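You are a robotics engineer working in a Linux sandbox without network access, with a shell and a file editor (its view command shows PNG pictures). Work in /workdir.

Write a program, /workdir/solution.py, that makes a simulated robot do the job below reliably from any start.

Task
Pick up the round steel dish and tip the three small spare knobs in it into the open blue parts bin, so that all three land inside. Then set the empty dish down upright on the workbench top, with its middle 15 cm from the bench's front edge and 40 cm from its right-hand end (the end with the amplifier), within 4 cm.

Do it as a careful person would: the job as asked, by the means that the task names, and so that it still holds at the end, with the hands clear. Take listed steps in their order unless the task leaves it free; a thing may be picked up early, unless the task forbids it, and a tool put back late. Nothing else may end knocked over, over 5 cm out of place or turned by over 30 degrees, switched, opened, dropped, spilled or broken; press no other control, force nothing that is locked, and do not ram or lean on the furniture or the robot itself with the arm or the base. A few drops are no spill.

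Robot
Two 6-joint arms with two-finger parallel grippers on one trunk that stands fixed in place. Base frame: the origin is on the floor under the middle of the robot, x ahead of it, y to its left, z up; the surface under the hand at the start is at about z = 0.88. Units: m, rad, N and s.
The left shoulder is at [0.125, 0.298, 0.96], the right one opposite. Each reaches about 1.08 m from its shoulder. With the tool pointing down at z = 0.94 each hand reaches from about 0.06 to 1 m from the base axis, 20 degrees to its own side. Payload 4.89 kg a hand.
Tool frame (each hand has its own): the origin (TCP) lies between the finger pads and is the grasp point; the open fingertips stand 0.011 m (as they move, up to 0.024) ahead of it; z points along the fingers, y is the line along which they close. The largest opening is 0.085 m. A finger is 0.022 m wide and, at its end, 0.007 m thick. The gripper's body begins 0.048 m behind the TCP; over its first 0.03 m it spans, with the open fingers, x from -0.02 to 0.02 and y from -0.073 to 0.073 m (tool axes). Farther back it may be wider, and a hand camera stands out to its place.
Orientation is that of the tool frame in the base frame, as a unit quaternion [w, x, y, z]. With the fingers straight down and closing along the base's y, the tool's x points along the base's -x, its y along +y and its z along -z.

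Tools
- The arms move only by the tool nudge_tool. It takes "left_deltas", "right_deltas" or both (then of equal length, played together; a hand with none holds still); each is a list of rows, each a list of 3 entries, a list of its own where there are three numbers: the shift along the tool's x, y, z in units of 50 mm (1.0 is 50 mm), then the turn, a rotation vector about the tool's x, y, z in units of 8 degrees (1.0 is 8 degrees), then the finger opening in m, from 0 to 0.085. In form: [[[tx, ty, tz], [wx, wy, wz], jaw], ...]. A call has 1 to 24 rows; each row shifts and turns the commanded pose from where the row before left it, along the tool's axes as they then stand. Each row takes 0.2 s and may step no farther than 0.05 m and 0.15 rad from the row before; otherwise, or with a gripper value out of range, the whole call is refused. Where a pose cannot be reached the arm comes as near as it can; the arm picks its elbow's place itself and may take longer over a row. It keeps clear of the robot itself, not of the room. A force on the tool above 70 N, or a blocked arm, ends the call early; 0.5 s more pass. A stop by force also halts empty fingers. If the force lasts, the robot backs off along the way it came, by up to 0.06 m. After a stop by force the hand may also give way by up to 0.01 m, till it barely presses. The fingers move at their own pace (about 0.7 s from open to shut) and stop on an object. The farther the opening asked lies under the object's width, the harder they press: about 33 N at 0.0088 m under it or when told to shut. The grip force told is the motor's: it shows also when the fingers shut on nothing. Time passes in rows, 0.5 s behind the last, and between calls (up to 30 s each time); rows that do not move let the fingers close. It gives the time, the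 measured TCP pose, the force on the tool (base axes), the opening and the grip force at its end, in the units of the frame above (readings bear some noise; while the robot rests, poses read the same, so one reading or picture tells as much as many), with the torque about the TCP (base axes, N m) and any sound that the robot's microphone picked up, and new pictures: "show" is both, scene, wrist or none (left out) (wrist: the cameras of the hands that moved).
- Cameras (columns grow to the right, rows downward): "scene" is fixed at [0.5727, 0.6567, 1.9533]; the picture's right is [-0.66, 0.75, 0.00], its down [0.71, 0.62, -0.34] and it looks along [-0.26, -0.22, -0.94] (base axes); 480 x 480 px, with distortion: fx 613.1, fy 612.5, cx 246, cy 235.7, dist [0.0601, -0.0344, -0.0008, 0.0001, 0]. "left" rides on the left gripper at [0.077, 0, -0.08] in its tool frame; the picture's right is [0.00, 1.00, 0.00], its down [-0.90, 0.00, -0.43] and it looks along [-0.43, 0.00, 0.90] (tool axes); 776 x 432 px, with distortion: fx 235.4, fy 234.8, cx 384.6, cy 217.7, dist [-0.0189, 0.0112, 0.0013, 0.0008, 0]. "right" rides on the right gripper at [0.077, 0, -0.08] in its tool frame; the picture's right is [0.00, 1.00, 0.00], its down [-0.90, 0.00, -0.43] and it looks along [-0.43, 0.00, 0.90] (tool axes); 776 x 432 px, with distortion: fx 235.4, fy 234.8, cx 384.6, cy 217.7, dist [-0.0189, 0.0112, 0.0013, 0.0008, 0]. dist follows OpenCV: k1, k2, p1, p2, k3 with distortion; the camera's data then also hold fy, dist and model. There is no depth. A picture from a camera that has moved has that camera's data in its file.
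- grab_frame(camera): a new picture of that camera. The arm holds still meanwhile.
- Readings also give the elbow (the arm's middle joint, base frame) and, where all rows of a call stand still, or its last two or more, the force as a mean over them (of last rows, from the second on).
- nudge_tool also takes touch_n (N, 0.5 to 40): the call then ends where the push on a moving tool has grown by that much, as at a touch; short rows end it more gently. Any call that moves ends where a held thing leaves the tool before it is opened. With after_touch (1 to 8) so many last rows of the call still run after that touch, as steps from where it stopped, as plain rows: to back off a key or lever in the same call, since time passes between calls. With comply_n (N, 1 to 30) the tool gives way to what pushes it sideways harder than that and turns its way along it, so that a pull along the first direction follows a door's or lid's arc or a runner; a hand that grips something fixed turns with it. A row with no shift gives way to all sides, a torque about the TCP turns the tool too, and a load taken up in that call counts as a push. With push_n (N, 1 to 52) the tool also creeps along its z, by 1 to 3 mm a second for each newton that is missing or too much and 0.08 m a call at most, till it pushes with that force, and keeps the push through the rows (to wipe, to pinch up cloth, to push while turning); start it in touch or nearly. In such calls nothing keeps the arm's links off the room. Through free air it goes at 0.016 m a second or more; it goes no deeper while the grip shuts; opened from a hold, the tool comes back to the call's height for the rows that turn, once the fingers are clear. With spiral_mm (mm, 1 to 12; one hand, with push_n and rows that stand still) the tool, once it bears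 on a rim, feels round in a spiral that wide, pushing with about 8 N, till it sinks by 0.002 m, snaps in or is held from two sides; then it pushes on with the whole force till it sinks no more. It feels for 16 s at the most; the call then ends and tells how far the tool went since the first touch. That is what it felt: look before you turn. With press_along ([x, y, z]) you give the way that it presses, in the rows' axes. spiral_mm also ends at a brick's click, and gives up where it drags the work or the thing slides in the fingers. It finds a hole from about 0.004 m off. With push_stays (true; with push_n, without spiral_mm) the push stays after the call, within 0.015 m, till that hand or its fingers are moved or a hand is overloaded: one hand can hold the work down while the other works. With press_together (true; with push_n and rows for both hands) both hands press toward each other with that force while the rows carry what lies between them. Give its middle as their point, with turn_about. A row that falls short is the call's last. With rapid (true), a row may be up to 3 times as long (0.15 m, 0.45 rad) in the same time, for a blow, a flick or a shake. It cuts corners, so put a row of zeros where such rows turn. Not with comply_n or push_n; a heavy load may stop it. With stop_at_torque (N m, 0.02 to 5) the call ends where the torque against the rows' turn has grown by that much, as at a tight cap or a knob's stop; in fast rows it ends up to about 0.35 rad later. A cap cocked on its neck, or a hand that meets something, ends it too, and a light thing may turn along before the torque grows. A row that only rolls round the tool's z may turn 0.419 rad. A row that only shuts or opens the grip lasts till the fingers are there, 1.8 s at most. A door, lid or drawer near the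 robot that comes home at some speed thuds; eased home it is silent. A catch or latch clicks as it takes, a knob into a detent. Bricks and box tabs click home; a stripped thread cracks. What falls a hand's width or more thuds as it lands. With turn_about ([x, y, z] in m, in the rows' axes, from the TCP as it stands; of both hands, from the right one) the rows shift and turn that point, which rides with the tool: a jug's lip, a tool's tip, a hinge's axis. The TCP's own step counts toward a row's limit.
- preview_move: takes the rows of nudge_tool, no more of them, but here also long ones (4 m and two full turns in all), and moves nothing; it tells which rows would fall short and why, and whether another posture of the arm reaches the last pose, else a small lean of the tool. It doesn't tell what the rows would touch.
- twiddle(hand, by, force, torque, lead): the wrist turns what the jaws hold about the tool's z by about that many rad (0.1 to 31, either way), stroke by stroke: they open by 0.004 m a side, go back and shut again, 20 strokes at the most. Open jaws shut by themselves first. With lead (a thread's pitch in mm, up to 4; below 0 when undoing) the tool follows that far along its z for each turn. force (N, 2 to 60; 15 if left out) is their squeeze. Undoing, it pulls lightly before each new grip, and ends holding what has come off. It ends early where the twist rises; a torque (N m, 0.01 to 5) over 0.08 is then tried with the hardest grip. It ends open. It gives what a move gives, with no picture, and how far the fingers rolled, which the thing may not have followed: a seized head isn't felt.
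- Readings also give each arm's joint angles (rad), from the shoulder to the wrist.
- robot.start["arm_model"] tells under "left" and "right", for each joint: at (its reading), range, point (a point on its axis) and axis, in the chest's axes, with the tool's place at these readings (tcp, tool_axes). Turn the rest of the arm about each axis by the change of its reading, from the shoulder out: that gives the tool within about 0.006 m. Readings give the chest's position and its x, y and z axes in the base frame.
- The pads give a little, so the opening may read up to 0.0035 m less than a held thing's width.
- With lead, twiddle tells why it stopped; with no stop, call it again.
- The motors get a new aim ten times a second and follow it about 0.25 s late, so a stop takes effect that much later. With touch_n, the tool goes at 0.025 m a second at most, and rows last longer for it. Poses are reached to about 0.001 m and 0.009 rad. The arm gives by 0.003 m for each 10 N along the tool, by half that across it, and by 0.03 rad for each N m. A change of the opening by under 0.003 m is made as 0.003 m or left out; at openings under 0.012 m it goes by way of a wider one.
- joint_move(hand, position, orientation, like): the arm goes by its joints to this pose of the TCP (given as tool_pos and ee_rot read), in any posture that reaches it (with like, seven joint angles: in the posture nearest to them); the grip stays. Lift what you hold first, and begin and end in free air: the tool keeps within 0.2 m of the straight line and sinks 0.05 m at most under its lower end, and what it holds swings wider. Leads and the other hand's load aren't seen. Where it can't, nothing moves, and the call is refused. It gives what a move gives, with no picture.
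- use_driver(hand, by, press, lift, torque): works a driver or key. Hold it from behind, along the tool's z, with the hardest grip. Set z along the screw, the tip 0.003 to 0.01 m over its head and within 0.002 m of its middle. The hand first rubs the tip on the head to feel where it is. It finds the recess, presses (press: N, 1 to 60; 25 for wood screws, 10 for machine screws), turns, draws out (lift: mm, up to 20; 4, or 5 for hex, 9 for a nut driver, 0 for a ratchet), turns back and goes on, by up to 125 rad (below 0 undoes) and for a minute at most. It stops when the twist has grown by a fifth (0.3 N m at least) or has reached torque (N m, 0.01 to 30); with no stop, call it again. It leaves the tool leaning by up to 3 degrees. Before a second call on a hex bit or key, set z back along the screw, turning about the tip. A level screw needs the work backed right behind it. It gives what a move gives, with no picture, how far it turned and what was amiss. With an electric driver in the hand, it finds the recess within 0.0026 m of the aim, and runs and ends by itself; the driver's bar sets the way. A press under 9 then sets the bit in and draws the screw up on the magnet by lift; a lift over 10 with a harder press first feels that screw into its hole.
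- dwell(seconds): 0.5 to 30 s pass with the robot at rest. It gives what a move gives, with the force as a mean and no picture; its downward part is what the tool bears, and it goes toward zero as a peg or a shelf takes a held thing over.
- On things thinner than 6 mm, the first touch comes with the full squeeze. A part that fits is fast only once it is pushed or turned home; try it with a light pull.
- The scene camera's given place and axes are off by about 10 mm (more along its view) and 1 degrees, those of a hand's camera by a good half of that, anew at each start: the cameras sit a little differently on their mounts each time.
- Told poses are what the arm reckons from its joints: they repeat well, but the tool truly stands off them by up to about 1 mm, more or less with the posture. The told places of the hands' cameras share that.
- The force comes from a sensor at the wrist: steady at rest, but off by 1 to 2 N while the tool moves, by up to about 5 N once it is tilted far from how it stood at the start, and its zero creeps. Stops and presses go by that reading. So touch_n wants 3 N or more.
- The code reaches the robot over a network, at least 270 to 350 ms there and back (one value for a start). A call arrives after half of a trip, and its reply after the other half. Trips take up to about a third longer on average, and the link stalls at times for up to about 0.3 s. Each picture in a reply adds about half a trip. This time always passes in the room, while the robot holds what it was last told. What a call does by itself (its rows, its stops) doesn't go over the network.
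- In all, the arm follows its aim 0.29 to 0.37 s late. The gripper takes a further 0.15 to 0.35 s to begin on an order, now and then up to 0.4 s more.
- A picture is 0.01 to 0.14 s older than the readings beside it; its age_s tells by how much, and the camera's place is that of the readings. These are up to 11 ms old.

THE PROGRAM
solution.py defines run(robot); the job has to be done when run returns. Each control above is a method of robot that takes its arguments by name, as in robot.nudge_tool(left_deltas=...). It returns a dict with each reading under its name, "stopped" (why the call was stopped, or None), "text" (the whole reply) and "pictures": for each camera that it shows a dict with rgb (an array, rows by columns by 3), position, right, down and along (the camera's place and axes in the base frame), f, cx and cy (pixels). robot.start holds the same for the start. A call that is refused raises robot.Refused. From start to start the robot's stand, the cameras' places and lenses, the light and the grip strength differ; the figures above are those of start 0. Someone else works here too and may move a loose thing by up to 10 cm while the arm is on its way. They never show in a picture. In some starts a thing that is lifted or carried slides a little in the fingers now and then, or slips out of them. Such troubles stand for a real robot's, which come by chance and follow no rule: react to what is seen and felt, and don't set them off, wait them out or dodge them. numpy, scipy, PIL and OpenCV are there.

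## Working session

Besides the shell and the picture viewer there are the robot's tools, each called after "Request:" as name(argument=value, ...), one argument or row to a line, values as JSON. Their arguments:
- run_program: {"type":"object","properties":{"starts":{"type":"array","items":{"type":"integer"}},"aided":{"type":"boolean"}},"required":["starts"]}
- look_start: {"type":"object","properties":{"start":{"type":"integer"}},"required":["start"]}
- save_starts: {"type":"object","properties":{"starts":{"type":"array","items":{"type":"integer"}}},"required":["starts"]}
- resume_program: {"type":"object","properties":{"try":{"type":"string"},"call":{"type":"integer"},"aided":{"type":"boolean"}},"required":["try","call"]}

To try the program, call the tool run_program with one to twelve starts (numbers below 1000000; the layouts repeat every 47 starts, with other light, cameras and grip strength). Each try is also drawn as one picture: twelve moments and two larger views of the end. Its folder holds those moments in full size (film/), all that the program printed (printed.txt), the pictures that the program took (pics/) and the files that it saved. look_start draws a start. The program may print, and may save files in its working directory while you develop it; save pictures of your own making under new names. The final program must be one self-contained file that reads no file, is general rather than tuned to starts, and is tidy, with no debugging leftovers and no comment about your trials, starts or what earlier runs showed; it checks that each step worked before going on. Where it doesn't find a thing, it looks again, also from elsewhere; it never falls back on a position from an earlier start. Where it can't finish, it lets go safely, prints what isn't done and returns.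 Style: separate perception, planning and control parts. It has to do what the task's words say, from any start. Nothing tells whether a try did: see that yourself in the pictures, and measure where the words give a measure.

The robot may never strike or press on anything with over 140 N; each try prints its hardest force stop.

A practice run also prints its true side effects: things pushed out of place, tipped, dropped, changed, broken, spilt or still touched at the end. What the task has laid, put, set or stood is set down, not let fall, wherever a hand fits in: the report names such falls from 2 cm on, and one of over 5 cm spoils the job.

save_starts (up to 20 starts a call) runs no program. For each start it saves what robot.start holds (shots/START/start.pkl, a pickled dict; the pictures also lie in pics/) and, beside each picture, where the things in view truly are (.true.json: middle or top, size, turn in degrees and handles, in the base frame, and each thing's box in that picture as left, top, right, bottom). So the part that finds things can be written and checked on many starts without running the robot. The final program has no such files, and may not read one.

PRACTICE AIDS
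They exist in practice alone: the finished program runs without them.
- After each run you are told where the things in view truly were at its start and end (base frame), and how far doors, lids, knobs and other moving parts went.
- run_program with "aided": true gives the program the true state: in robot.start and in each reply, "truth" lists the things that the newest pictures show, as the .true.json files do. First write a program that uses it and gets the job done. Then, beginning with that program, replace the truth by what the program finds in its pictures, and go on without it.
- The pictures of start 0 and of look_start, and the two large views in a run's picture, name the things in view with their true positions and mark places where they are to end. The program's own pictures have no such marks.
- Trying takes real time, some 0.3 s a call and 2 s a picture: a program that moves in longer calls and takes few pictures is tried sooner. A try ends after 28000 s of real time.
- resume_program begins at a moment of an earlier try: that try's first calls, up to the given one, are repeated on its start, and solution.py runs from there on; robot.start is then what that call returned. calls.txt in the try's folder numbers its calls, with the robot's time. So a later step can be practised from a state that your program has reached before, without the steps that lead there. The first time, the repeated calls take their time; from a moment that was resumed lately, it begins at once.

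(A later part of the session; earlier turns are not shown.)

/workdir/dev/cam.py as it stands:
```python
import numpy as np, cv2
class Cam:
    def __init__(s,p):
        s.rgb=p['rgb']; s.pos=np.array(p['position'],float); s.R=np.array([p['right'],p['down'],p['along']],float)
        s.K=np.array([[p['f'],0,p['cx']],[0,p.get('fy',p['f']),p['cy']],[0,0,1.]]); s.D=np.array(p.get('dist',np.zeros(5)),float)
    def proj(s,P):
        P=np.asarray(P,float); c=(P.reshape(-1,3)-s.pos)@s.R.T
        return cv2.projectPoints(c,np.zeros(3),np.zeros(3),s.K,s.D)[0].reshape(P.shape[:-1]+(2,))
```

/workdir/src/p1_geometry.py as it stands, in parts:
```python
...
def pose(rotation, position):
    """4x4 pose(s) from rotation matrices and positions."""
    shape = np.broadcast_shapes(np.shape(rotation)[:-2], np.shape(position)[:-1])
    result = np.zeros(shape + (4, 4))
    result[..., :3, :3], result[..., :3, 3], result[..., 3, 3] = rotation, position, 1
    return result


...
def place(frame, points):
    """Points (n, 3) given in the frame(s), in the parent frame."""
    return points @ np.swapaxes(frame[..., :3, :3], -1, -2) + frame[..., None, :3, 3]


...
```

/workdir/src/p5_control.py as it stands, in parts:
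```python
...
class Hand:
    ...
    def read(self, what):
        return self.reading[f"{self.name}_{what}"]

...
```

View /workdir/dev/a.png

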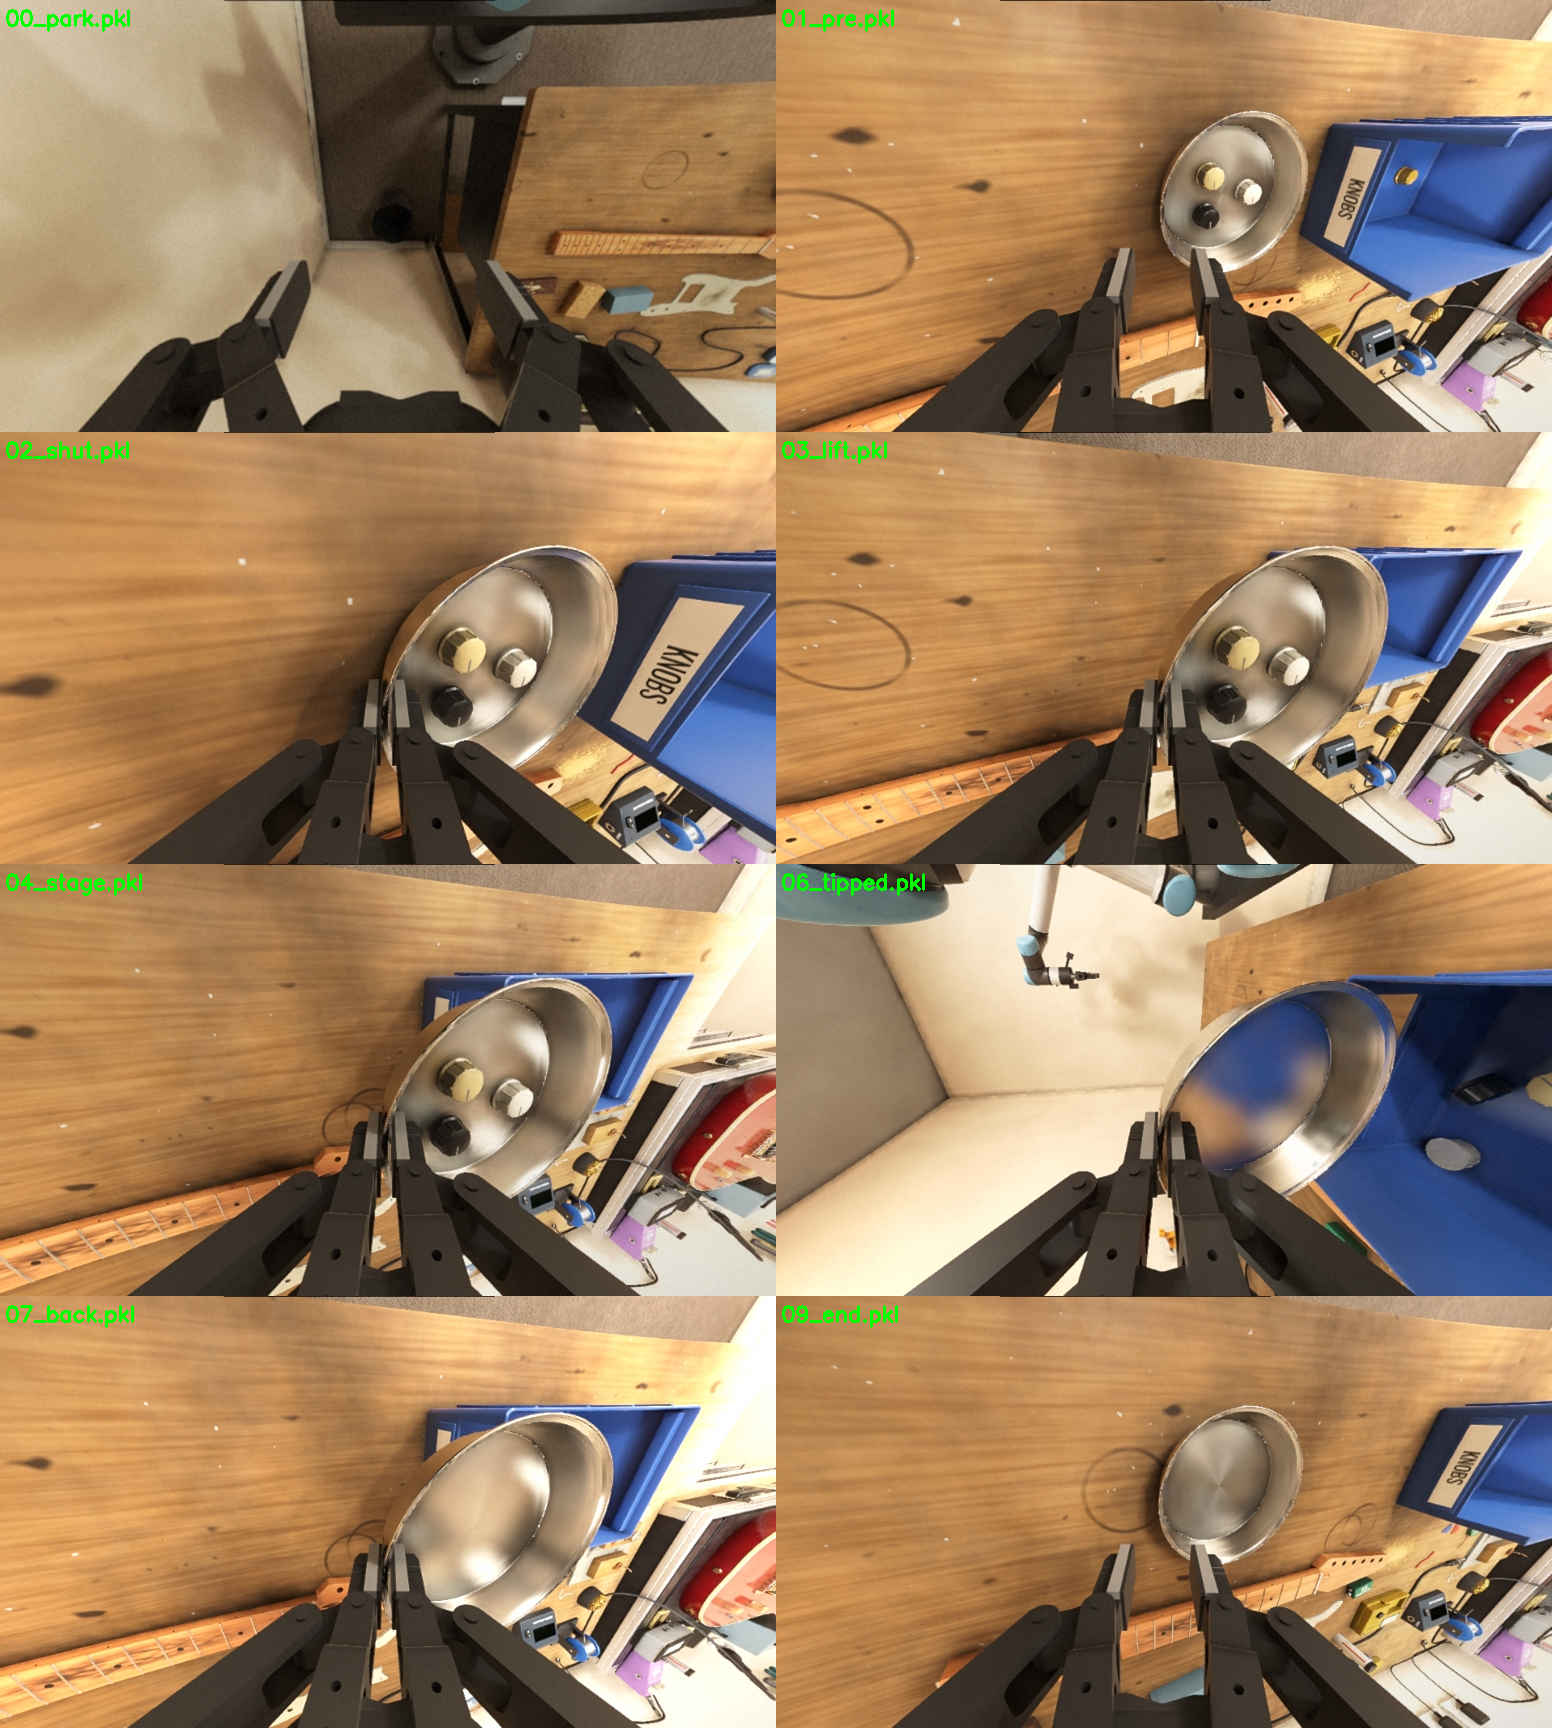

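View /workdir/dev/b.png

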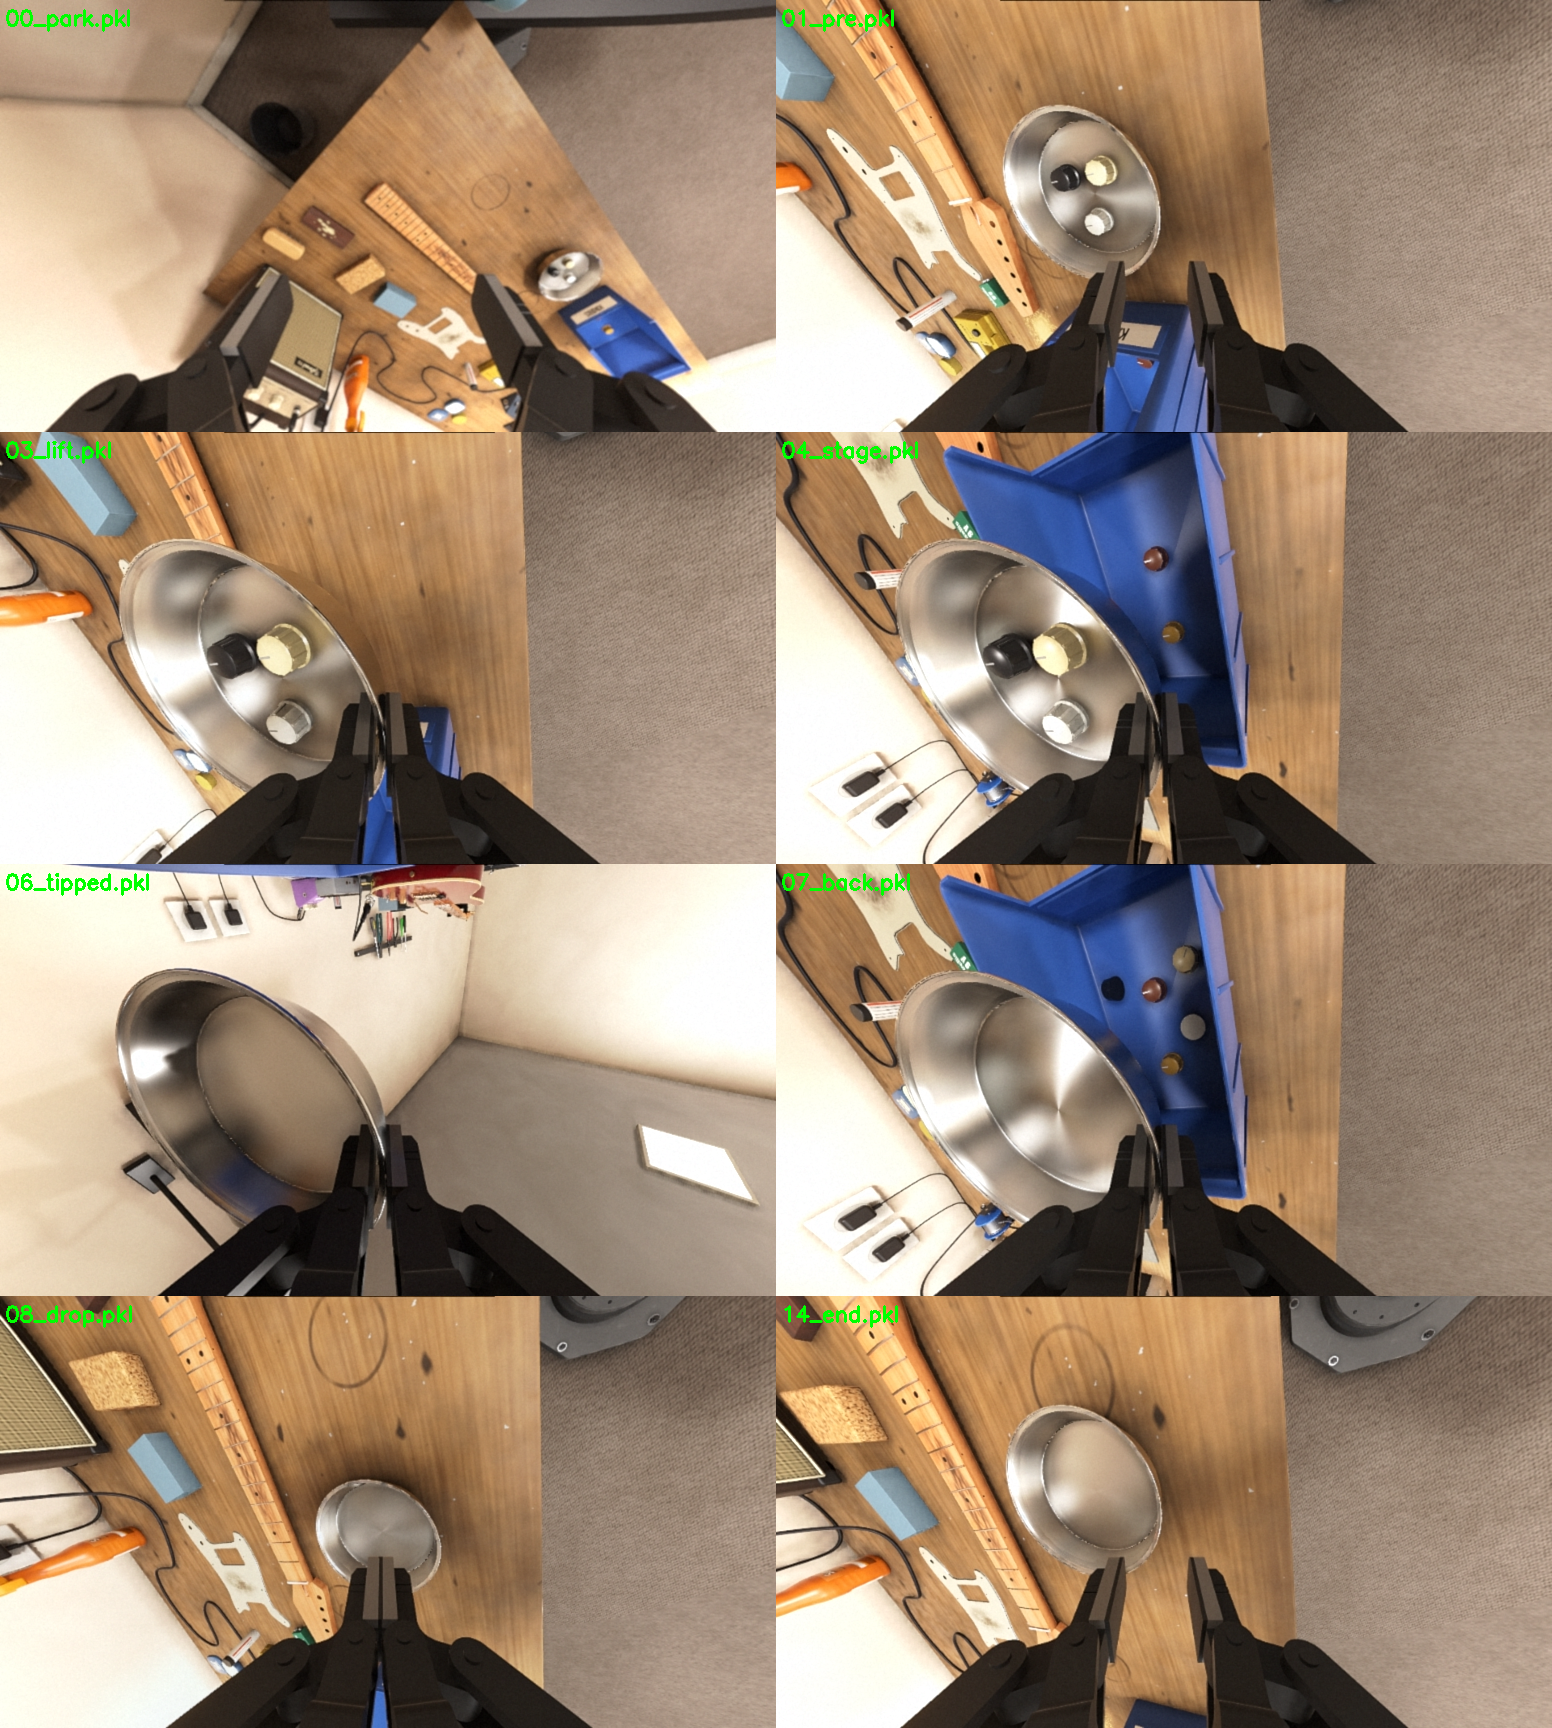

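```bash
cd /workdir; cat > dev/data.py <<'EOF'
import pickle,json,glob,re,time,sys,os
import numpy as np, cv2
np.set_printoptions(precision=3,suppress=True,linewidth=200)
def shot(s):
    d=pickle.load(open(f'shots/{s}/start.pkl','rb')); T={}
    for c in ('scene','left','right'):
        for t in json.load(open(f'shots/{s}/pics/000_{c}.true.json'))['things']: T[t['name']]=t
    return d,T
def mont(ims,cols,out):
    h=max(i.shape[0] for i in ims); w=max(i.shape[1] for i in ims); o=[]
    for i in ims:
        if i.ndim==2: i=np.dstack([i]*3)
        c=np.zeros((h,w,3),np.uint8); c[:i.shape[0],:i.shape[1]]=i; o.append(c)
    while len(o)%cols: o.append(np.zeros_like(o[0]))
    cv2.imwrite(out,np.vstack([np.hstack(o[i:i+cols]) for i in range(0,len(o),cols)])[:,:,::-1])
EOF
python - <<'EOF'
exec(open('dev/data.py').read())
for s in range(0,30,2):
    d,T=shot(s)
    for c in ('left','right'):
        p=d['pictures'][c]
        print(s,c,p['rgb'].shape,round(p['f']),round(p['cx']),round(p['cy']),np.array(p['dist']),np.array(d[c+'_tool_pos']),end=' | ')
    p=d['pictures']['scene']; print(p['rgb'].shape,round(p['f']))
print(d['pictures']['left'].keys(), d['pictures']['left'].get('model'))
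d=pickle.load(open('runs/007_start0/01_pre.pkl','rb')); print(d.keys())
EOF
```

```text
0 left (432, 776, 3) 235 385 218 [-0.019  0.011  0.001  0.001  0.   ] [0.36  0.43  1.304] | 0 right (432, 776, 3) 235 385 218 [-0.019  0.011  0.001  0.001  0.   ] [0.383 0.066 1.266] | (480, 480, 3) 613
2 left (432, 776, 3) 235 385 218 [-0.019  0.011  0.001  0.001  0.   ] [0.433 0.195 1.266] | 2 right (432, 776, 3) 235 385 218 [-0.019  0.011  0.001  0.001  0.   ] [ 0.375 -0.1    1.329] | (480, 480, 3) 527
4 left (432, 776, 3) 235 385 218 [-0.019  0.011  0.001  0.001  0.   ] [0.362 0.14  1.266] | 4 right (432, 776, 3) 235 385 218 [-0.019  0.011  0.001  0.001  0.   ] [ 0.372 -0.112  1.265] | (480, 480, 3) 648
6 left (432, 776, 3) 235 385 218 [-0.019  0.011  0.001  0.001  0.   ] [0.361 0.143 1.331] | 6 right (432, 776, 3) 235 385 218 [-0.019  0.011  0.001  0.001  0.   ] [ 0.363 -0.137  1.341] | (480, 480, 3) 492
8 left (432, 776, 3) 235 385 218 [-0.019  0.011  0.001  0.001  0.   ] [0.382 0.411 1.295] | 8 right (432, 776, 3) 235 385 218 [-0.019  0.011  0.001  0.001  0.   ] [0.388 0.007 1.266] | (480, 480, 3) 575
10 left (432, 776, 3) 235 385 218 [-0.019  0.011  0.001  0.001  0.   ] [0.24  0.305 1.371] | 10 right (432, 776, 3) 235 385 218 [-0.019  0.011  0.001  0.001  0.   ] [0.388 0.001 1.266] | (480, 480, 3) 523
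12 left (432, 776, 3) 235 385 218 [-0.019  0.011  0.001  0.001  0.   ] [0.351 0.165 1.294] | 12 right (432, 776, 3) 235 385 218 [-0.019  0.011  0.001  0.001  0.   ] [ 0.353 -0.162  1.326] | (480, 480, 3) 491
14 left (432, 776, 3) 235 385 218 [-0.019  0.011  0.001  0.001  0.   ] [0.364 0.136 1.266] | 14 right (432, 776, 3) 235 385 218 [-0.019  0.011  0.001  0.001  0.   ] [ 0.427 -0.207  1.265] | (480, 480, 3) 562
16 left (432, 776, 3) 235 385 218 [-0.019  0.011  0.001  0.001  0.   ] [0.361 0.142 1.287] | 16 right (432, 776, 3) 235 385 218 [-0.019  0.011  0.001  0.001  0.   ] [ 0.426 -0.209  1.266] | (480, 480, 3) 648
18 left (432, 776, 3) 235 385 218 [-0.019  0.011  0.001  0.001  0.   ] [0.238 0.306 1.37 ] | 18 right (432, 776, 3) 235 385 218 [-0.019  0.011  0.001  0.001  0.   ] [0.387 0.033 1.265] | (480, 480, 3) 502
20 left (432, 776, 3) 235 385 218 [-0.019  0.011  0.001  0.001  0.   ] [0.34  0.445 1.265] | 20 right (432, 776, 3) 235 385 218 [-0.019  0.011  0.001  0.001  0.   ] [0.385 0.051 1.321] | (480, 480, 3) 556
22 left (432, 776, 3) 235 385 218 [-0.019  0.011  0.001  0.001  0.   ] [0.35  0.167 1.323] | 22 right (432, 776, 3) 235 385 218 [-0.019  0.011  0.001  0.001  0.   ] [ 0.373 -0.107  1.266] | (480, 480, 3) 619
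24 left (432, 776, 3) 235 385 218 [-0.019  0.011  0.001  0.001  0.   ] [0.414 0.231 1.266] | 24 right (432, 776, 3) 235 385 218 [-0.019  0.011  0.001  0.001  0.   ] [ 0.359 -0.145  1.297] | (480, 480, 3) 540
26 left (432, 776, 3) 235 385 218 [-0.019  0.011  0.001  0.001  0.   ] [0.266 0.393 1.341] | 26 right (432, 776, 3) 235 385 218 [-0.019  0.011  0.001  0.001  0.   ] [0.388 0.013 1.317] | (480, 480, 3) 553
28 left (432, 776, 3) 235 385 218 [-0.019  0.011  0.001  0.001  0.   ] [0.42  0.221 1.266] | 28 right (432, 776, 3) 235 385 218 [-0.019  0.011  0.001  0.001  0.   ] [ 0.355 -0.155  1.331] | (480, 480, 3) 489
dict_keys(['position', 'right', 'down', 'along', 'f', 'cx', 'cy', 'fy', 'dist', 'model', 'age_s', 'rgb']) radial
dict_keys(['stopped', 'text', 'taken', 'truth', 'pictures', 'tool', 'TR'])
```

```bash
cd /workdir; python - <<'EOF'
exec(open('dev/data.py').read())
exec(open('src/p1_geometry.py').read()); exec(open('dev/cam.py').read())
ims=[]
for f in ['runs/007_start0/00_park.pkl','runs/007_start0/01_pre.pkl','runs/007_start0/03_lift.pkl','runs/007_start4/00_park.pkl','runs/007_start4/01_pre.pkl','runs/007_start4/08_drop.pkl']:
    d=pickle.load(open(f,'rb')); p=list(d['pictures'].values())[0]; c=Cam(p)
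    Rc=np.array([[0,1,0],[-.9026,0,-.4305],[-.4305,0,.9026]])
    R=c.R.T@Rc; t=c.pos-R@np.array([0.077,0,-0.08])
    y,z=np.meshgrid(np.arange(-0.12,0.12,0.0005),np.arange(0.04,-0.08,-0.0005))
    P=np.stack([0*y+0.011,y,z],-1)@R.T+t
    uv=c.proj(P).astype(np.float32); im=cv2.remap(p['rgb'],uv[...,0],uv[...,1],1)
    for k in range(0,480,40): cv2.line(im,(k,0),(k,240),(0,255,0) if k!=240 else (255,0,0),1)
    for k in range(0,240,40): cv2.line(im,(0,k),(480,k),(0,255,0) if k!=80 else (255,0,0),1)
    ims.append(im)
mont(ims,3,'dev/a.png')
EOF
```

```text
(no output)
```

View /workdir/dev/a.png

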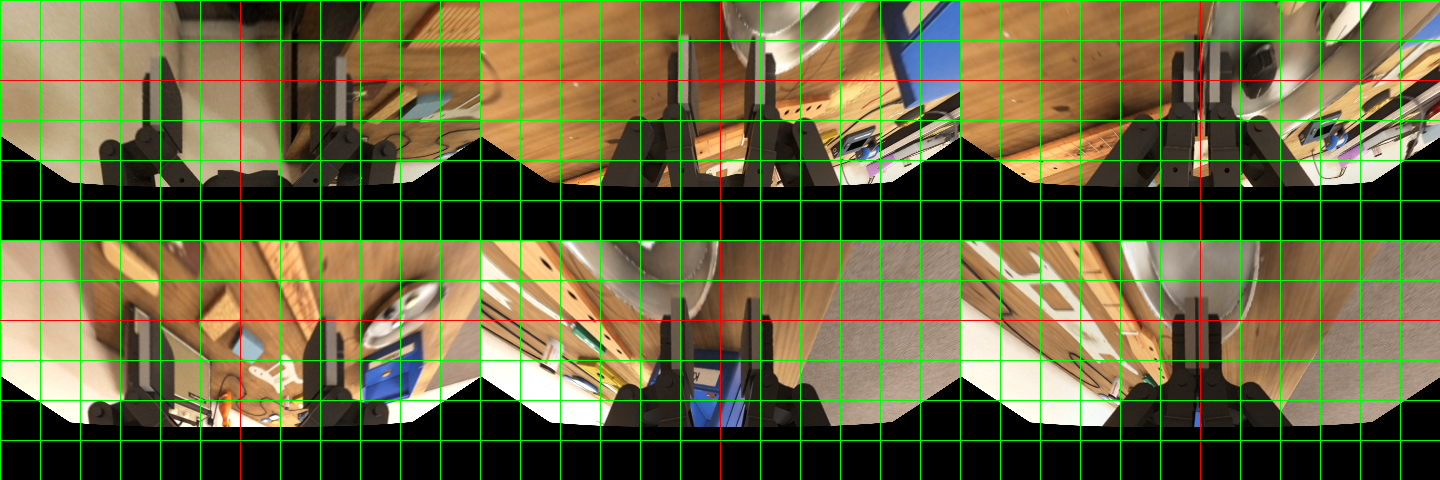

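```bash
cd /workdir; python - <<'EOF'
exec(open('dev/data.py').read())
exec(open('src/p1_geometry.py').read()); exec(open('dev/cam.py').read())
ims=[];acc=0
for s in range(30):
  d,T=shot(s)
  for h in ('left','right'):
    p=d['pictures'][h]
    g=p['rgb'].astype(float).max(-1)
    acc=acc+(g<70)
    if s<12: 
        im=p['rgb'][230:400,200:570].copy(); cv2.line(im,(185,0),(185,170),(0,255,0),1); cv2.line(im,(0,30),(370,30),(0,255,0),1); ims.append(im)
mont(ims,4,'dev/a.png')
d,T=shot(0); p=d['pictures']['left']; 
w,x,y,z=d['left_ee_rot']; R=Rotation.from_quat([x,y,z,w]).as_matrix()
for s in range(4):
    d,T=shot(s); p=d['pictures']['left']; w,x,y,z=d['left_ee_rot']; R=Rotation.from_quat([x,y,z,w]).as_matrix()
    print(R.T@(np.array(p['position'])-d['left_tool_pos']), R.T@np.array(p['along']),R.T@np.array(p['right']))
EOF
```

```text
[ 0.075 -0.    -0.08 ] [-0.432 -0.001  0.902] [0.001 1.    0.002]
[ 0.078  0.    -0.08 ] [-0.431 -0.     0.902] [0.001 1.    0.   ]
[ 0.078  0.001 -0.08 ] [-0.43  -0.001  0.903] [-0.001  1.     0.001]
[ 0.078  0.001 -0.08 ] [-0.431 -0.001  0.902] [-0.     1.     0.001]
```

View /workdir/dev/a.png

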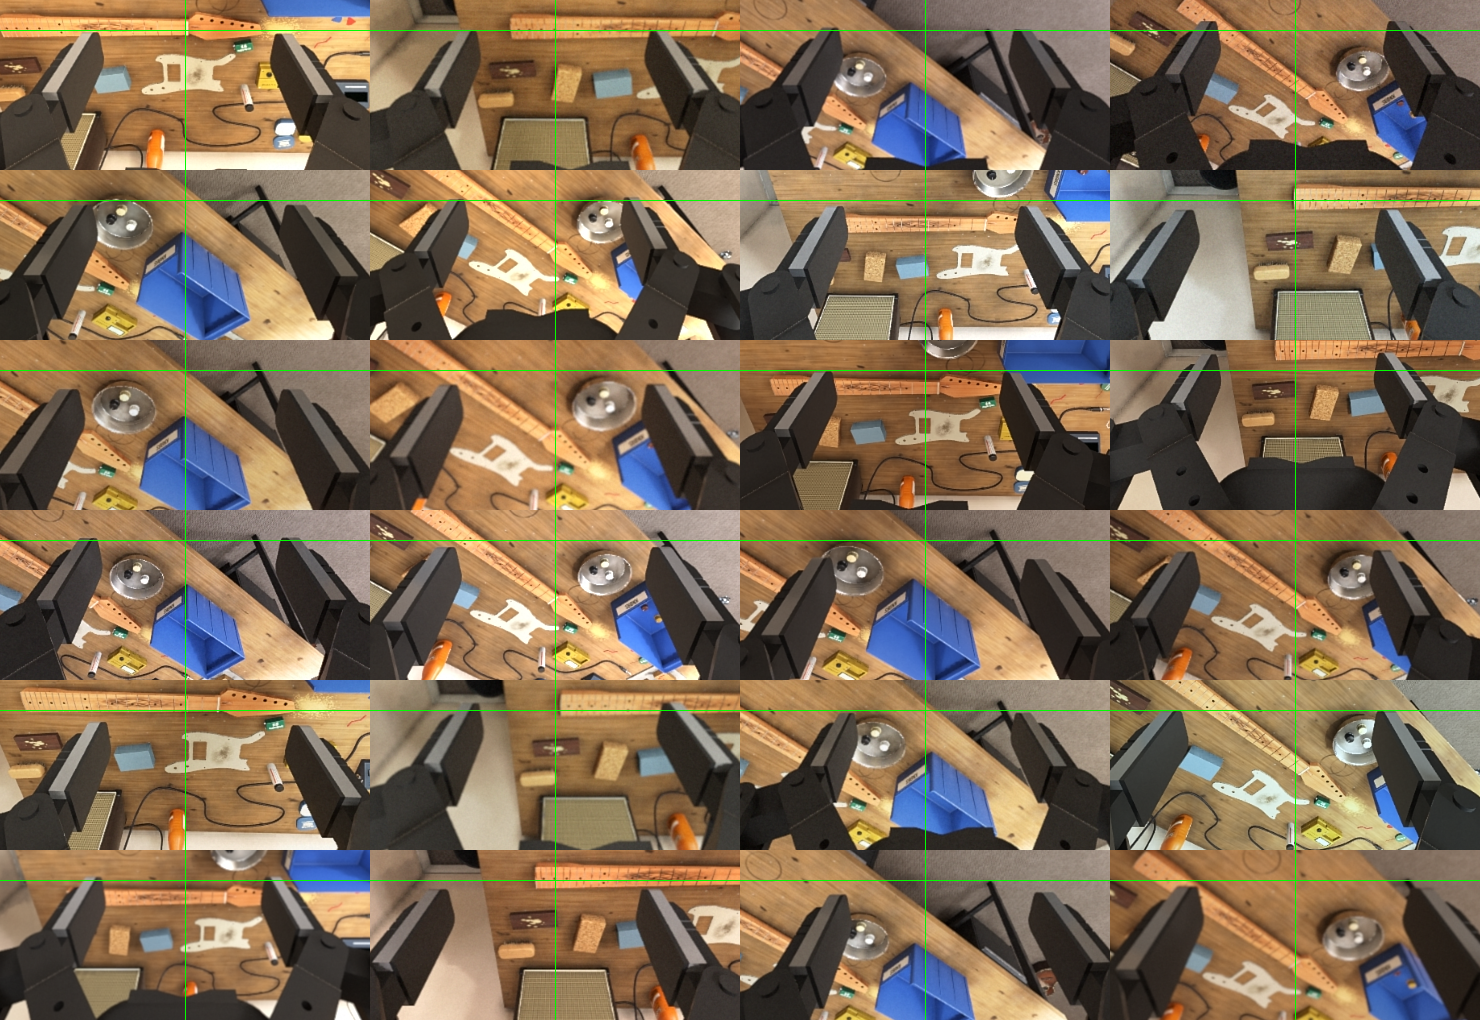

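```bash
cd /workdir; python - <<'EOF'
exec(open('dev/data.py').read())
exec(open('src/p1_geometry.py').read())
for s in range(12):
  d,T=shot(s)
  for h in ('left','right'):
    p=d['pictures'][h]; w,x,y,z=d[h+'_ee_rot']; R=Rotation.from_quat([x,y,z,w]).as_matrix()
    print(s,h,R.T@(np.array(p['position'])-d[h+'_tool_pos']), R.T@np.array(p['along']),d[h+'_opening'],end=' | ')
  print()
EOF
```

```text
0 left [ 0.075 -0.    -0.08 ] [-0.432 -0.001  0.902] 0.0853 | 0 right [ 0.077 -0.001 -0.079] [-0.431 -0.001  0.902] 0.0853 | 
1 left [ 0.078  0.    -0.08 ] [-0.431 -0.     0.902] 0.0852 | 1 right [ 0.077  0.001 -0.079] [-0.431  0.     0.902] 0.0852 | 
2 left [ 0.078  0.001 -0.08 ] [-0.43  -0.001  0.903] 0.0851 | 2 right [ 0.077  0.001 -0.079] [-0.43  -0.001  0.903] 0.0851 | 
3 left [ 0.078  0.001 -0.08 ] [-0.431 -0.001  0.902] 0.0851 | 3 right [ 0.076  0.    -0.079] [-0.431 -0.002  0.902] 0.0851 | 
4 left [ 0.076 -0.001 -0.08 ] [-0.43   0.001  0.903] 0.0852 | 4 right [ 0.077  0.    -0.079] [-0.429  0.     0.903] 0.0852 | 
5 left [ 0.076  0.002 -0.081] [-0.432  0.001  0.902] 0.0853 | 5 right [ 0.078 -0.    -0.078] [-0.432  0.     0.902] 0.0853 | 
6 left [ 0.078  0.001 -0.08 ] [-0.429  0.001  0.903] 0.0851 | 6 right [ 0.076  0.001 -0.079] [-0.429  0.001  0.903] 0.0851 | 
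7 left [ 0.077  0.001 -0.08 ] [-0.431  0.     0.902] 0.0853 | 7 right [ 0.076  0.    -0.079] [-0.431  0.     0.902] 0.0853 | 
8 left [ 0.077  0.001 -0.08 ] [-0.431  0.001  0.902] 0.0853 | 8 right [ 0.077  0.    -0.079] [-0.43   0.001  0.903] 0.0853 | 
9 left [ 0.077  0.001 -0.08 ] [-0.43  -0.001  0.903] 0.0851 | 9 right [ 0.076  0.    -0.079] [-0.429  0.001  0.903] 0.0851 | 
10 left [ 0.077 -0.001 -0.08 ] [-0.43   0.     0.903] 0.0853 | 10 right [ 0.077 -0.    -0.079] [-0.431  0.001  0.902] 0.0853 | 
11 left [ 0.078 -0.    -0.08 ] [-0.43   0.001  0.903] 0.0853 | 11 right [ 0.077  0.001 -0.079] [-0.429  0.001  0.903] 0.0853 | 
```

```bash
cd /workdir; python - <<'EOF'
exec(open('dev/data.py').read())
exec(open('src/p1_geometry.py').read()); exec(open('dev/cam.py').read())
ims=[]
for s,h in ((0,'left'),(3,'left'),(5,'right'),(7,'right')):
    d,T=shot(s); p=d['pictures'][h]; w,x,y,z=d[h+'_ee_rot']; R=Rotation.from_quat([x,y,z,w]).as_matrix(); c=Cam(p)
    im=(255*(p['rgb']/255.)**0.55).astype(np.uint8)[230:432,160:410]; im=cv2.resize(im,None,fx=3,fy=3,interpolation=cv2.INTER_CUBIC)
    for P in ([[.011,-.0425,.011],[.011,-.0495,.011],[.011,-.0495,-.026],[.011,-.0425,-.026]],[[.011,-.0425,.011],[-.011,-.0425,.011],[-.011,-.0425,-.026],[.011,-.0425,-.026]]):
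        uv=(c.proj(np.array(P)@R.T+d[h+'_tool_pos'])-[160,230]+.5)*3-.5
        cv2.polylines(im,[np.round(uv).astype(np.int32)],True,(0,255,0),1)
    ims.append(im)
mont(ims,2,'dev/a.png')
EOF
```

```text
(no output)
```

View /workdir/dev/a.png

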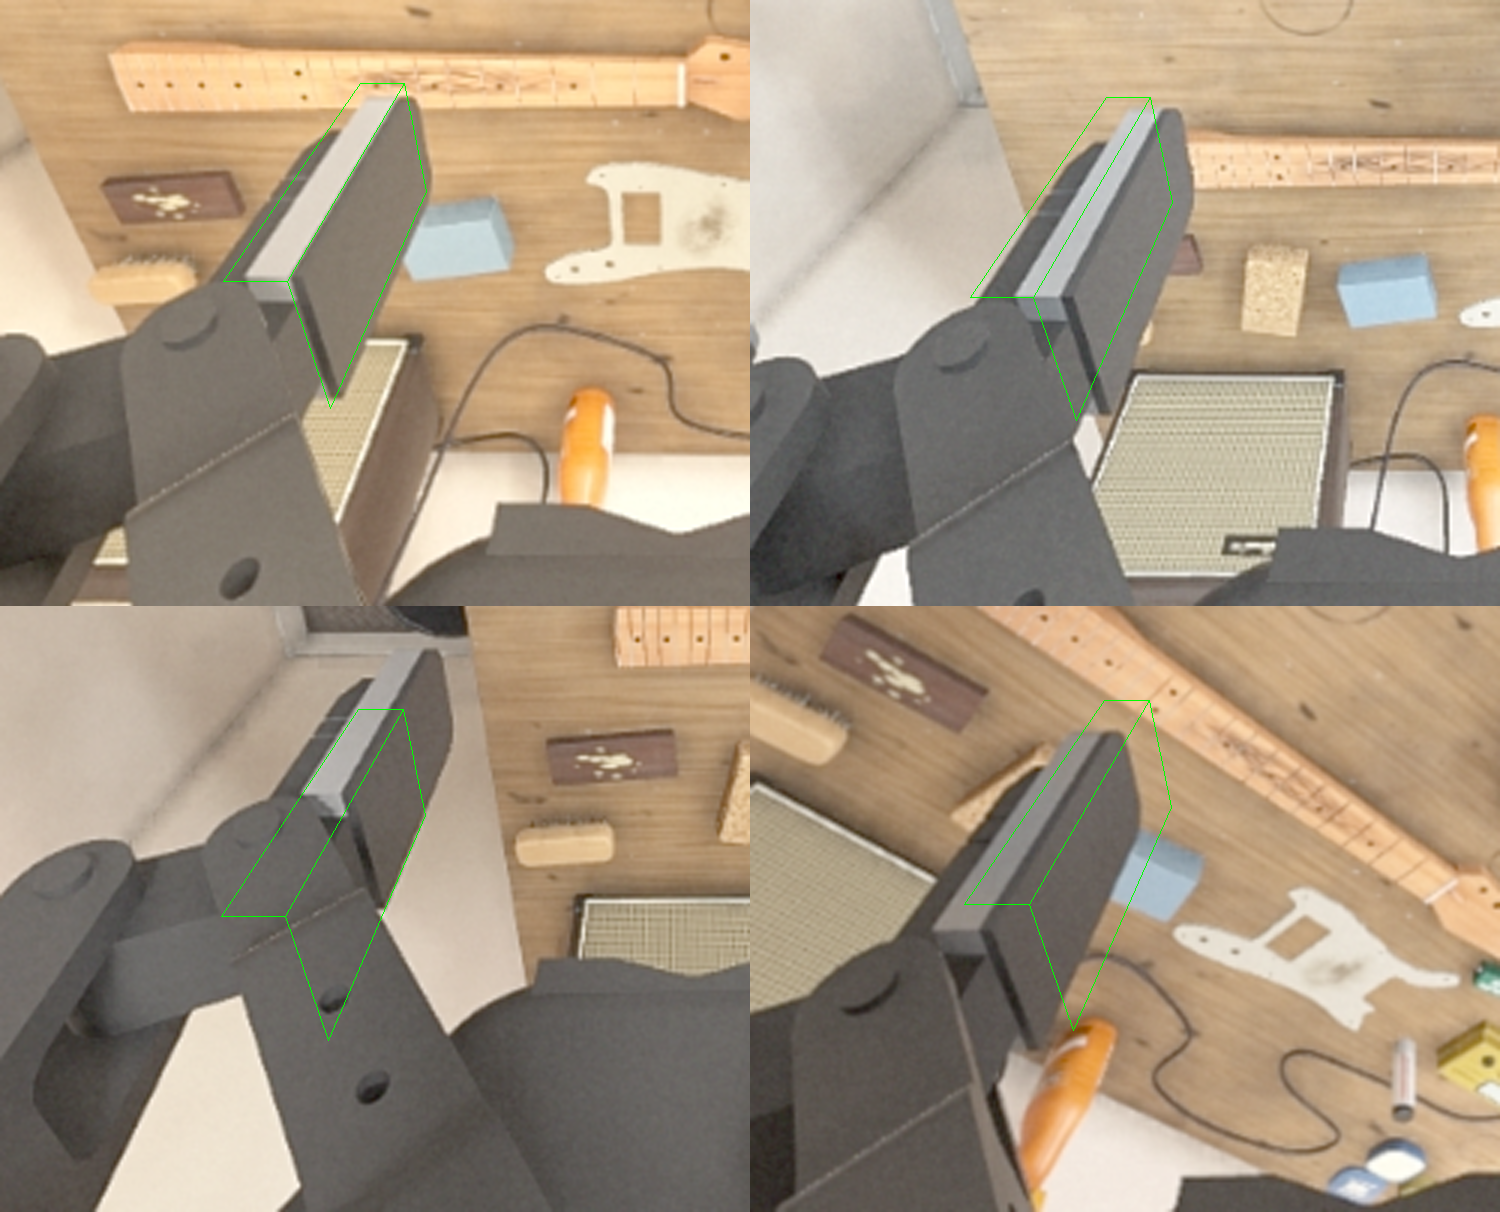

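```bash
cd /workdir; cat > dev/cal1.py <<'EOF'
exec(open('dev/data.py').read())
exec(open('src/p1_geometry.py').read())
class V:
    def __init__(s,p):
        s.rgb=p['rgb']; s.position=np.array(p['position'],float); s.axes=np.array([p['right'],p['down'],p['along']],float)
        s.focal=np.array([p['f'],p.get('fy',p['f'])]); s.middle=np.array([p['cx'],p['cy']]); s.dist=p['dist']
        s.log=np.log(p['rgb'].astype(np.float32)+8); s.light=cv2.GaussianBlur(s.log.mean(-1),(0,0),0.8)
    def project(s,P):
        c=(P-s.position)@s.axes.T; x,y=c[...,0]/c[...,2],c[...,1]/c[...,2]; r2=x*x+y*y; k1,k2,p1,p2,k3=s.dist
        g=1+r2*(k1+r2*(k2+r2*k3))
        return np.stack([x*g+2*p1*x*y+p2*(r2+2*x*x),y*g+p1*(r2+2*y*y)+2*p2*x*y],-1)*s.focal+s.middle
    def sample(s,im,P):
        uv=s.project(P); return ndimage.map_coordinates(im,[uv[...,1],uv[...,0]],order=1,mode='nearest')
E=[([11,1.5,-24],[11,1.5,7],[0,1,0],8),([11,6.5,-22],[11,6.5,-4],[0,-1,0],5),([-11,0,-12],[-11,0,6],[-2,0,0],5),([-7,0,11],[7,0,11],[0,0,1.5],6),([7,3,-26.5],[7,5,-26.5],[1,0,0],2),([8,0,-26.5],[-8,0,-26.5],[0,0,1],4)]
def probes(w):
    mid=np.vstack([np.linspace(a,b,n) for a,b,o,n in E])/1000+[0,w/2,0]; off=np.vstack([np.tile(o,(n,1)) for a,b,o,n in E])/1000
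    P=np.stack([mid+off,mid-off]); return np.concatenate([P,P*[1,-1,1]],1)
def calib(v,tool,w):
    P=place(tool,probes(w))
    def score(dc):
        L=v.sample(v.light,P-(dc@v.axes)[...,None,None,:]); return np.tanh((L[...,0,:]-L[...,1,:])/0.5).mean(-1)
    g=np.stack(np.meshgrid(np.arange(-14,14.1,1),np.arange(-18,18.1,1.5),np.arange(-36,36.1,2)),-1).reshape(-1,3)/1000
    sc=score(g); b=g[sc.argmax()]
    r=optimize.minimize(lambda x:-score(x),b,method='Nelder-Mead',options=dict(initial_simplex=b+np.vstack([np.zeros(3),np.eye(3)*0.001]),xatol=1e-4,fatol=1e-4))
    far=np.linalg.norm(g-r.x,axis=1)>0.006
    return r.x,-r.fun,sc[far].max()
if __name__=='__main__':
  out=[];A=0;B=0
  for s in range(30):
    d,T=shot(s)
    for h in ('left','right'):
      v=V(d['pictures'][h]); w,x,y,z=d[h+'_ee_rot']; tool=pose(Rotation.from_quat([x,y,z,w]).as_matrix(),d[h+'_tool_pos'])
      t=time.time(); dc,sc,s2=calib(v,tool,0.085); out.append([*dc*1000,sc,s2]); v.position+=dc@v.axes
      y,z=np.meshgrid(np.arange(0.02,0.08,0.0002),np.arange(0.02,-0.05,-0.0002))
      for sg in (1,-1): A=A+v.sample(v.light,place(tool,np.stack([0*y+.011,sg*y,z],-1)))
      x,z=np.meshgrid(np.arange(0.03,-0.03,-0.0002),np.arange(0.02,-0.05,-0.0002))
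      for sg in (1,-1): B=B+v.sample(v.light,place(tool,np.stack([x,0*x+sg*.0425,z],-1)))
  out=np.array(out); print(out.reshape(30,-1).round(2)); print(out.mean(0),out.std(0),time.time()-t)
  ims=[]
  for I in (A,B):
    I=cv2.resize(np.clip((I/120-3.3)*130,0,255).astype(np.uint8),None,fx=2,fy=2); I=np.dstack([I]*3)
    for k in range(0,700,100): cv2.line(I,(k,0),(k,700),(0,255,0),1); cv2.line(I,(0,k),(700,k),(0,255,0),1)
    ims.append(I)
  mont(ims,2,'dev/a.png')
EOF
python dev/cal1.py
```

```text
[[ -0.61  -0.52  -2.6    0.89   0.49  -3.28   2.09  -4.79   0.85   0.51]
 [ -0.57   4.15  -2.45   0.84   0.49  -4.31   6.68  -5.66   0.87   0.48]
 [ -1.99   2.96   8.67   0.79   0.52   5.34   1.47 -14.86   0.8    0.5 ]
 [ -4.1    0.11  -0.98   0.87   0.48   3.69  -1.02   2.96   0.91   0.52]
 [  2.72  -3.28  13.     0.79   0.52   1.22  -1.77   4.93   0.83   0.49]
 [  2.05  -0.34  -5.01   0.91   0.52  -1.12  10.12 -13.88   0.88   0.49]
 [ -3.72   5.67   3.78   0.77   0.44   0.05   1.48   8.32   0.86   0.49]
 [ -2.6   -3.76   8.92   0.79   0.48   4.7   -2.25  -1.33   0.83   0.48]
 [ -7.33  -2.25   3.47   0.78   0.54  -7.7    6.31   1.46   0.88   0.52]
 [ -5.92  -0.55 -12.16   0.73   0.49   6.62   4.13   8.24   0.87   0.49]
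 [  2.4    1.98 -10.91   0.83   0.48   4.71   0.95   7.05   0.89   0.51]
 [ -7.22  -0.74   5.8    0.78   0.5   -4.14   3.4   16.46   0.85   0.51]
 [  3.86  -4.16   2.32   0.78   0.52   2.24  -1.4  -11.27   0.83   0.49]
 [  0.64   0.27   5.3    0.88   0.52  -0.68   3.32  -4.95   0.88   0.51]
 [ -7.88  -4.71   1.41   0.7    0.48  -3.47  -2.06  -4.43   0.83   0.47]
 [  1.05   0.74  -8.46   0.87   0.51  -3.81   0.79   8.67   0.9    0.53]
 [ -4.13 -11.67  10.3    0.79   0.52  -2.19   5.34 -14.63   0.87   0.5 ]
 [  2.42   8.83 -12.8    0.73   0.46   1.19  -0.4    7.18   0.87   0.51]
 [  1.05  -0.9    5.74   0.87   0.53   1.73  -1.74  -9.33   0.88   0.5 ]
 [  1.51  -0.66  11.52   0.81   0.49  -3.64   7.76  -0.63   0.81   0.48]
 [ -1.72  -3.51   0.99   0.91   0.49   1.74   6.91  -9.63   0.86   0.47]
 [ -1.62   5.57  -9.74   0.64   0.37   4.72   7.35  -8.44   0.84   0.49]
 [  3.34   2.71   1.33   0.78   0.48   2.7   -0.69  -2.84   0.83   0.44]
 [ -1.72  -0.93  -3.04   0.82   0.51  -2.87  -9.86  -7.32   0.85   0.53]
 [ -0.7    0.53   7.63   0.79   0.48   1.55   4.01   0.64   0.85   0.45]
 [  5.2    2.81   1.8    0.81   0.5    1.32  -4.54  -7.17   0.85   0.49]
 [  0.98   0.02   1.8    0.88   0.5    3.12   3.36  -4.76   0.88   0.53]
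 [  4.02   4.62   4.47   0.78   0.52  -5.31  -0.86 -13.36   0.85   0.5 ]
 [ -3.77  -4.39  -0.47   0.75   0.54   1.01   4.01  -7.78   0.81   0.47]
 [  1.96  -3.36  -8.53   0.85   0.49  -4.4   -3.36   0.29   0.87   0.48]]
[-0.361  0.747 -0.996  0.831  0.495] [3.597 4.177 7.68  0.054 0.027] 0.3497786521911621
```

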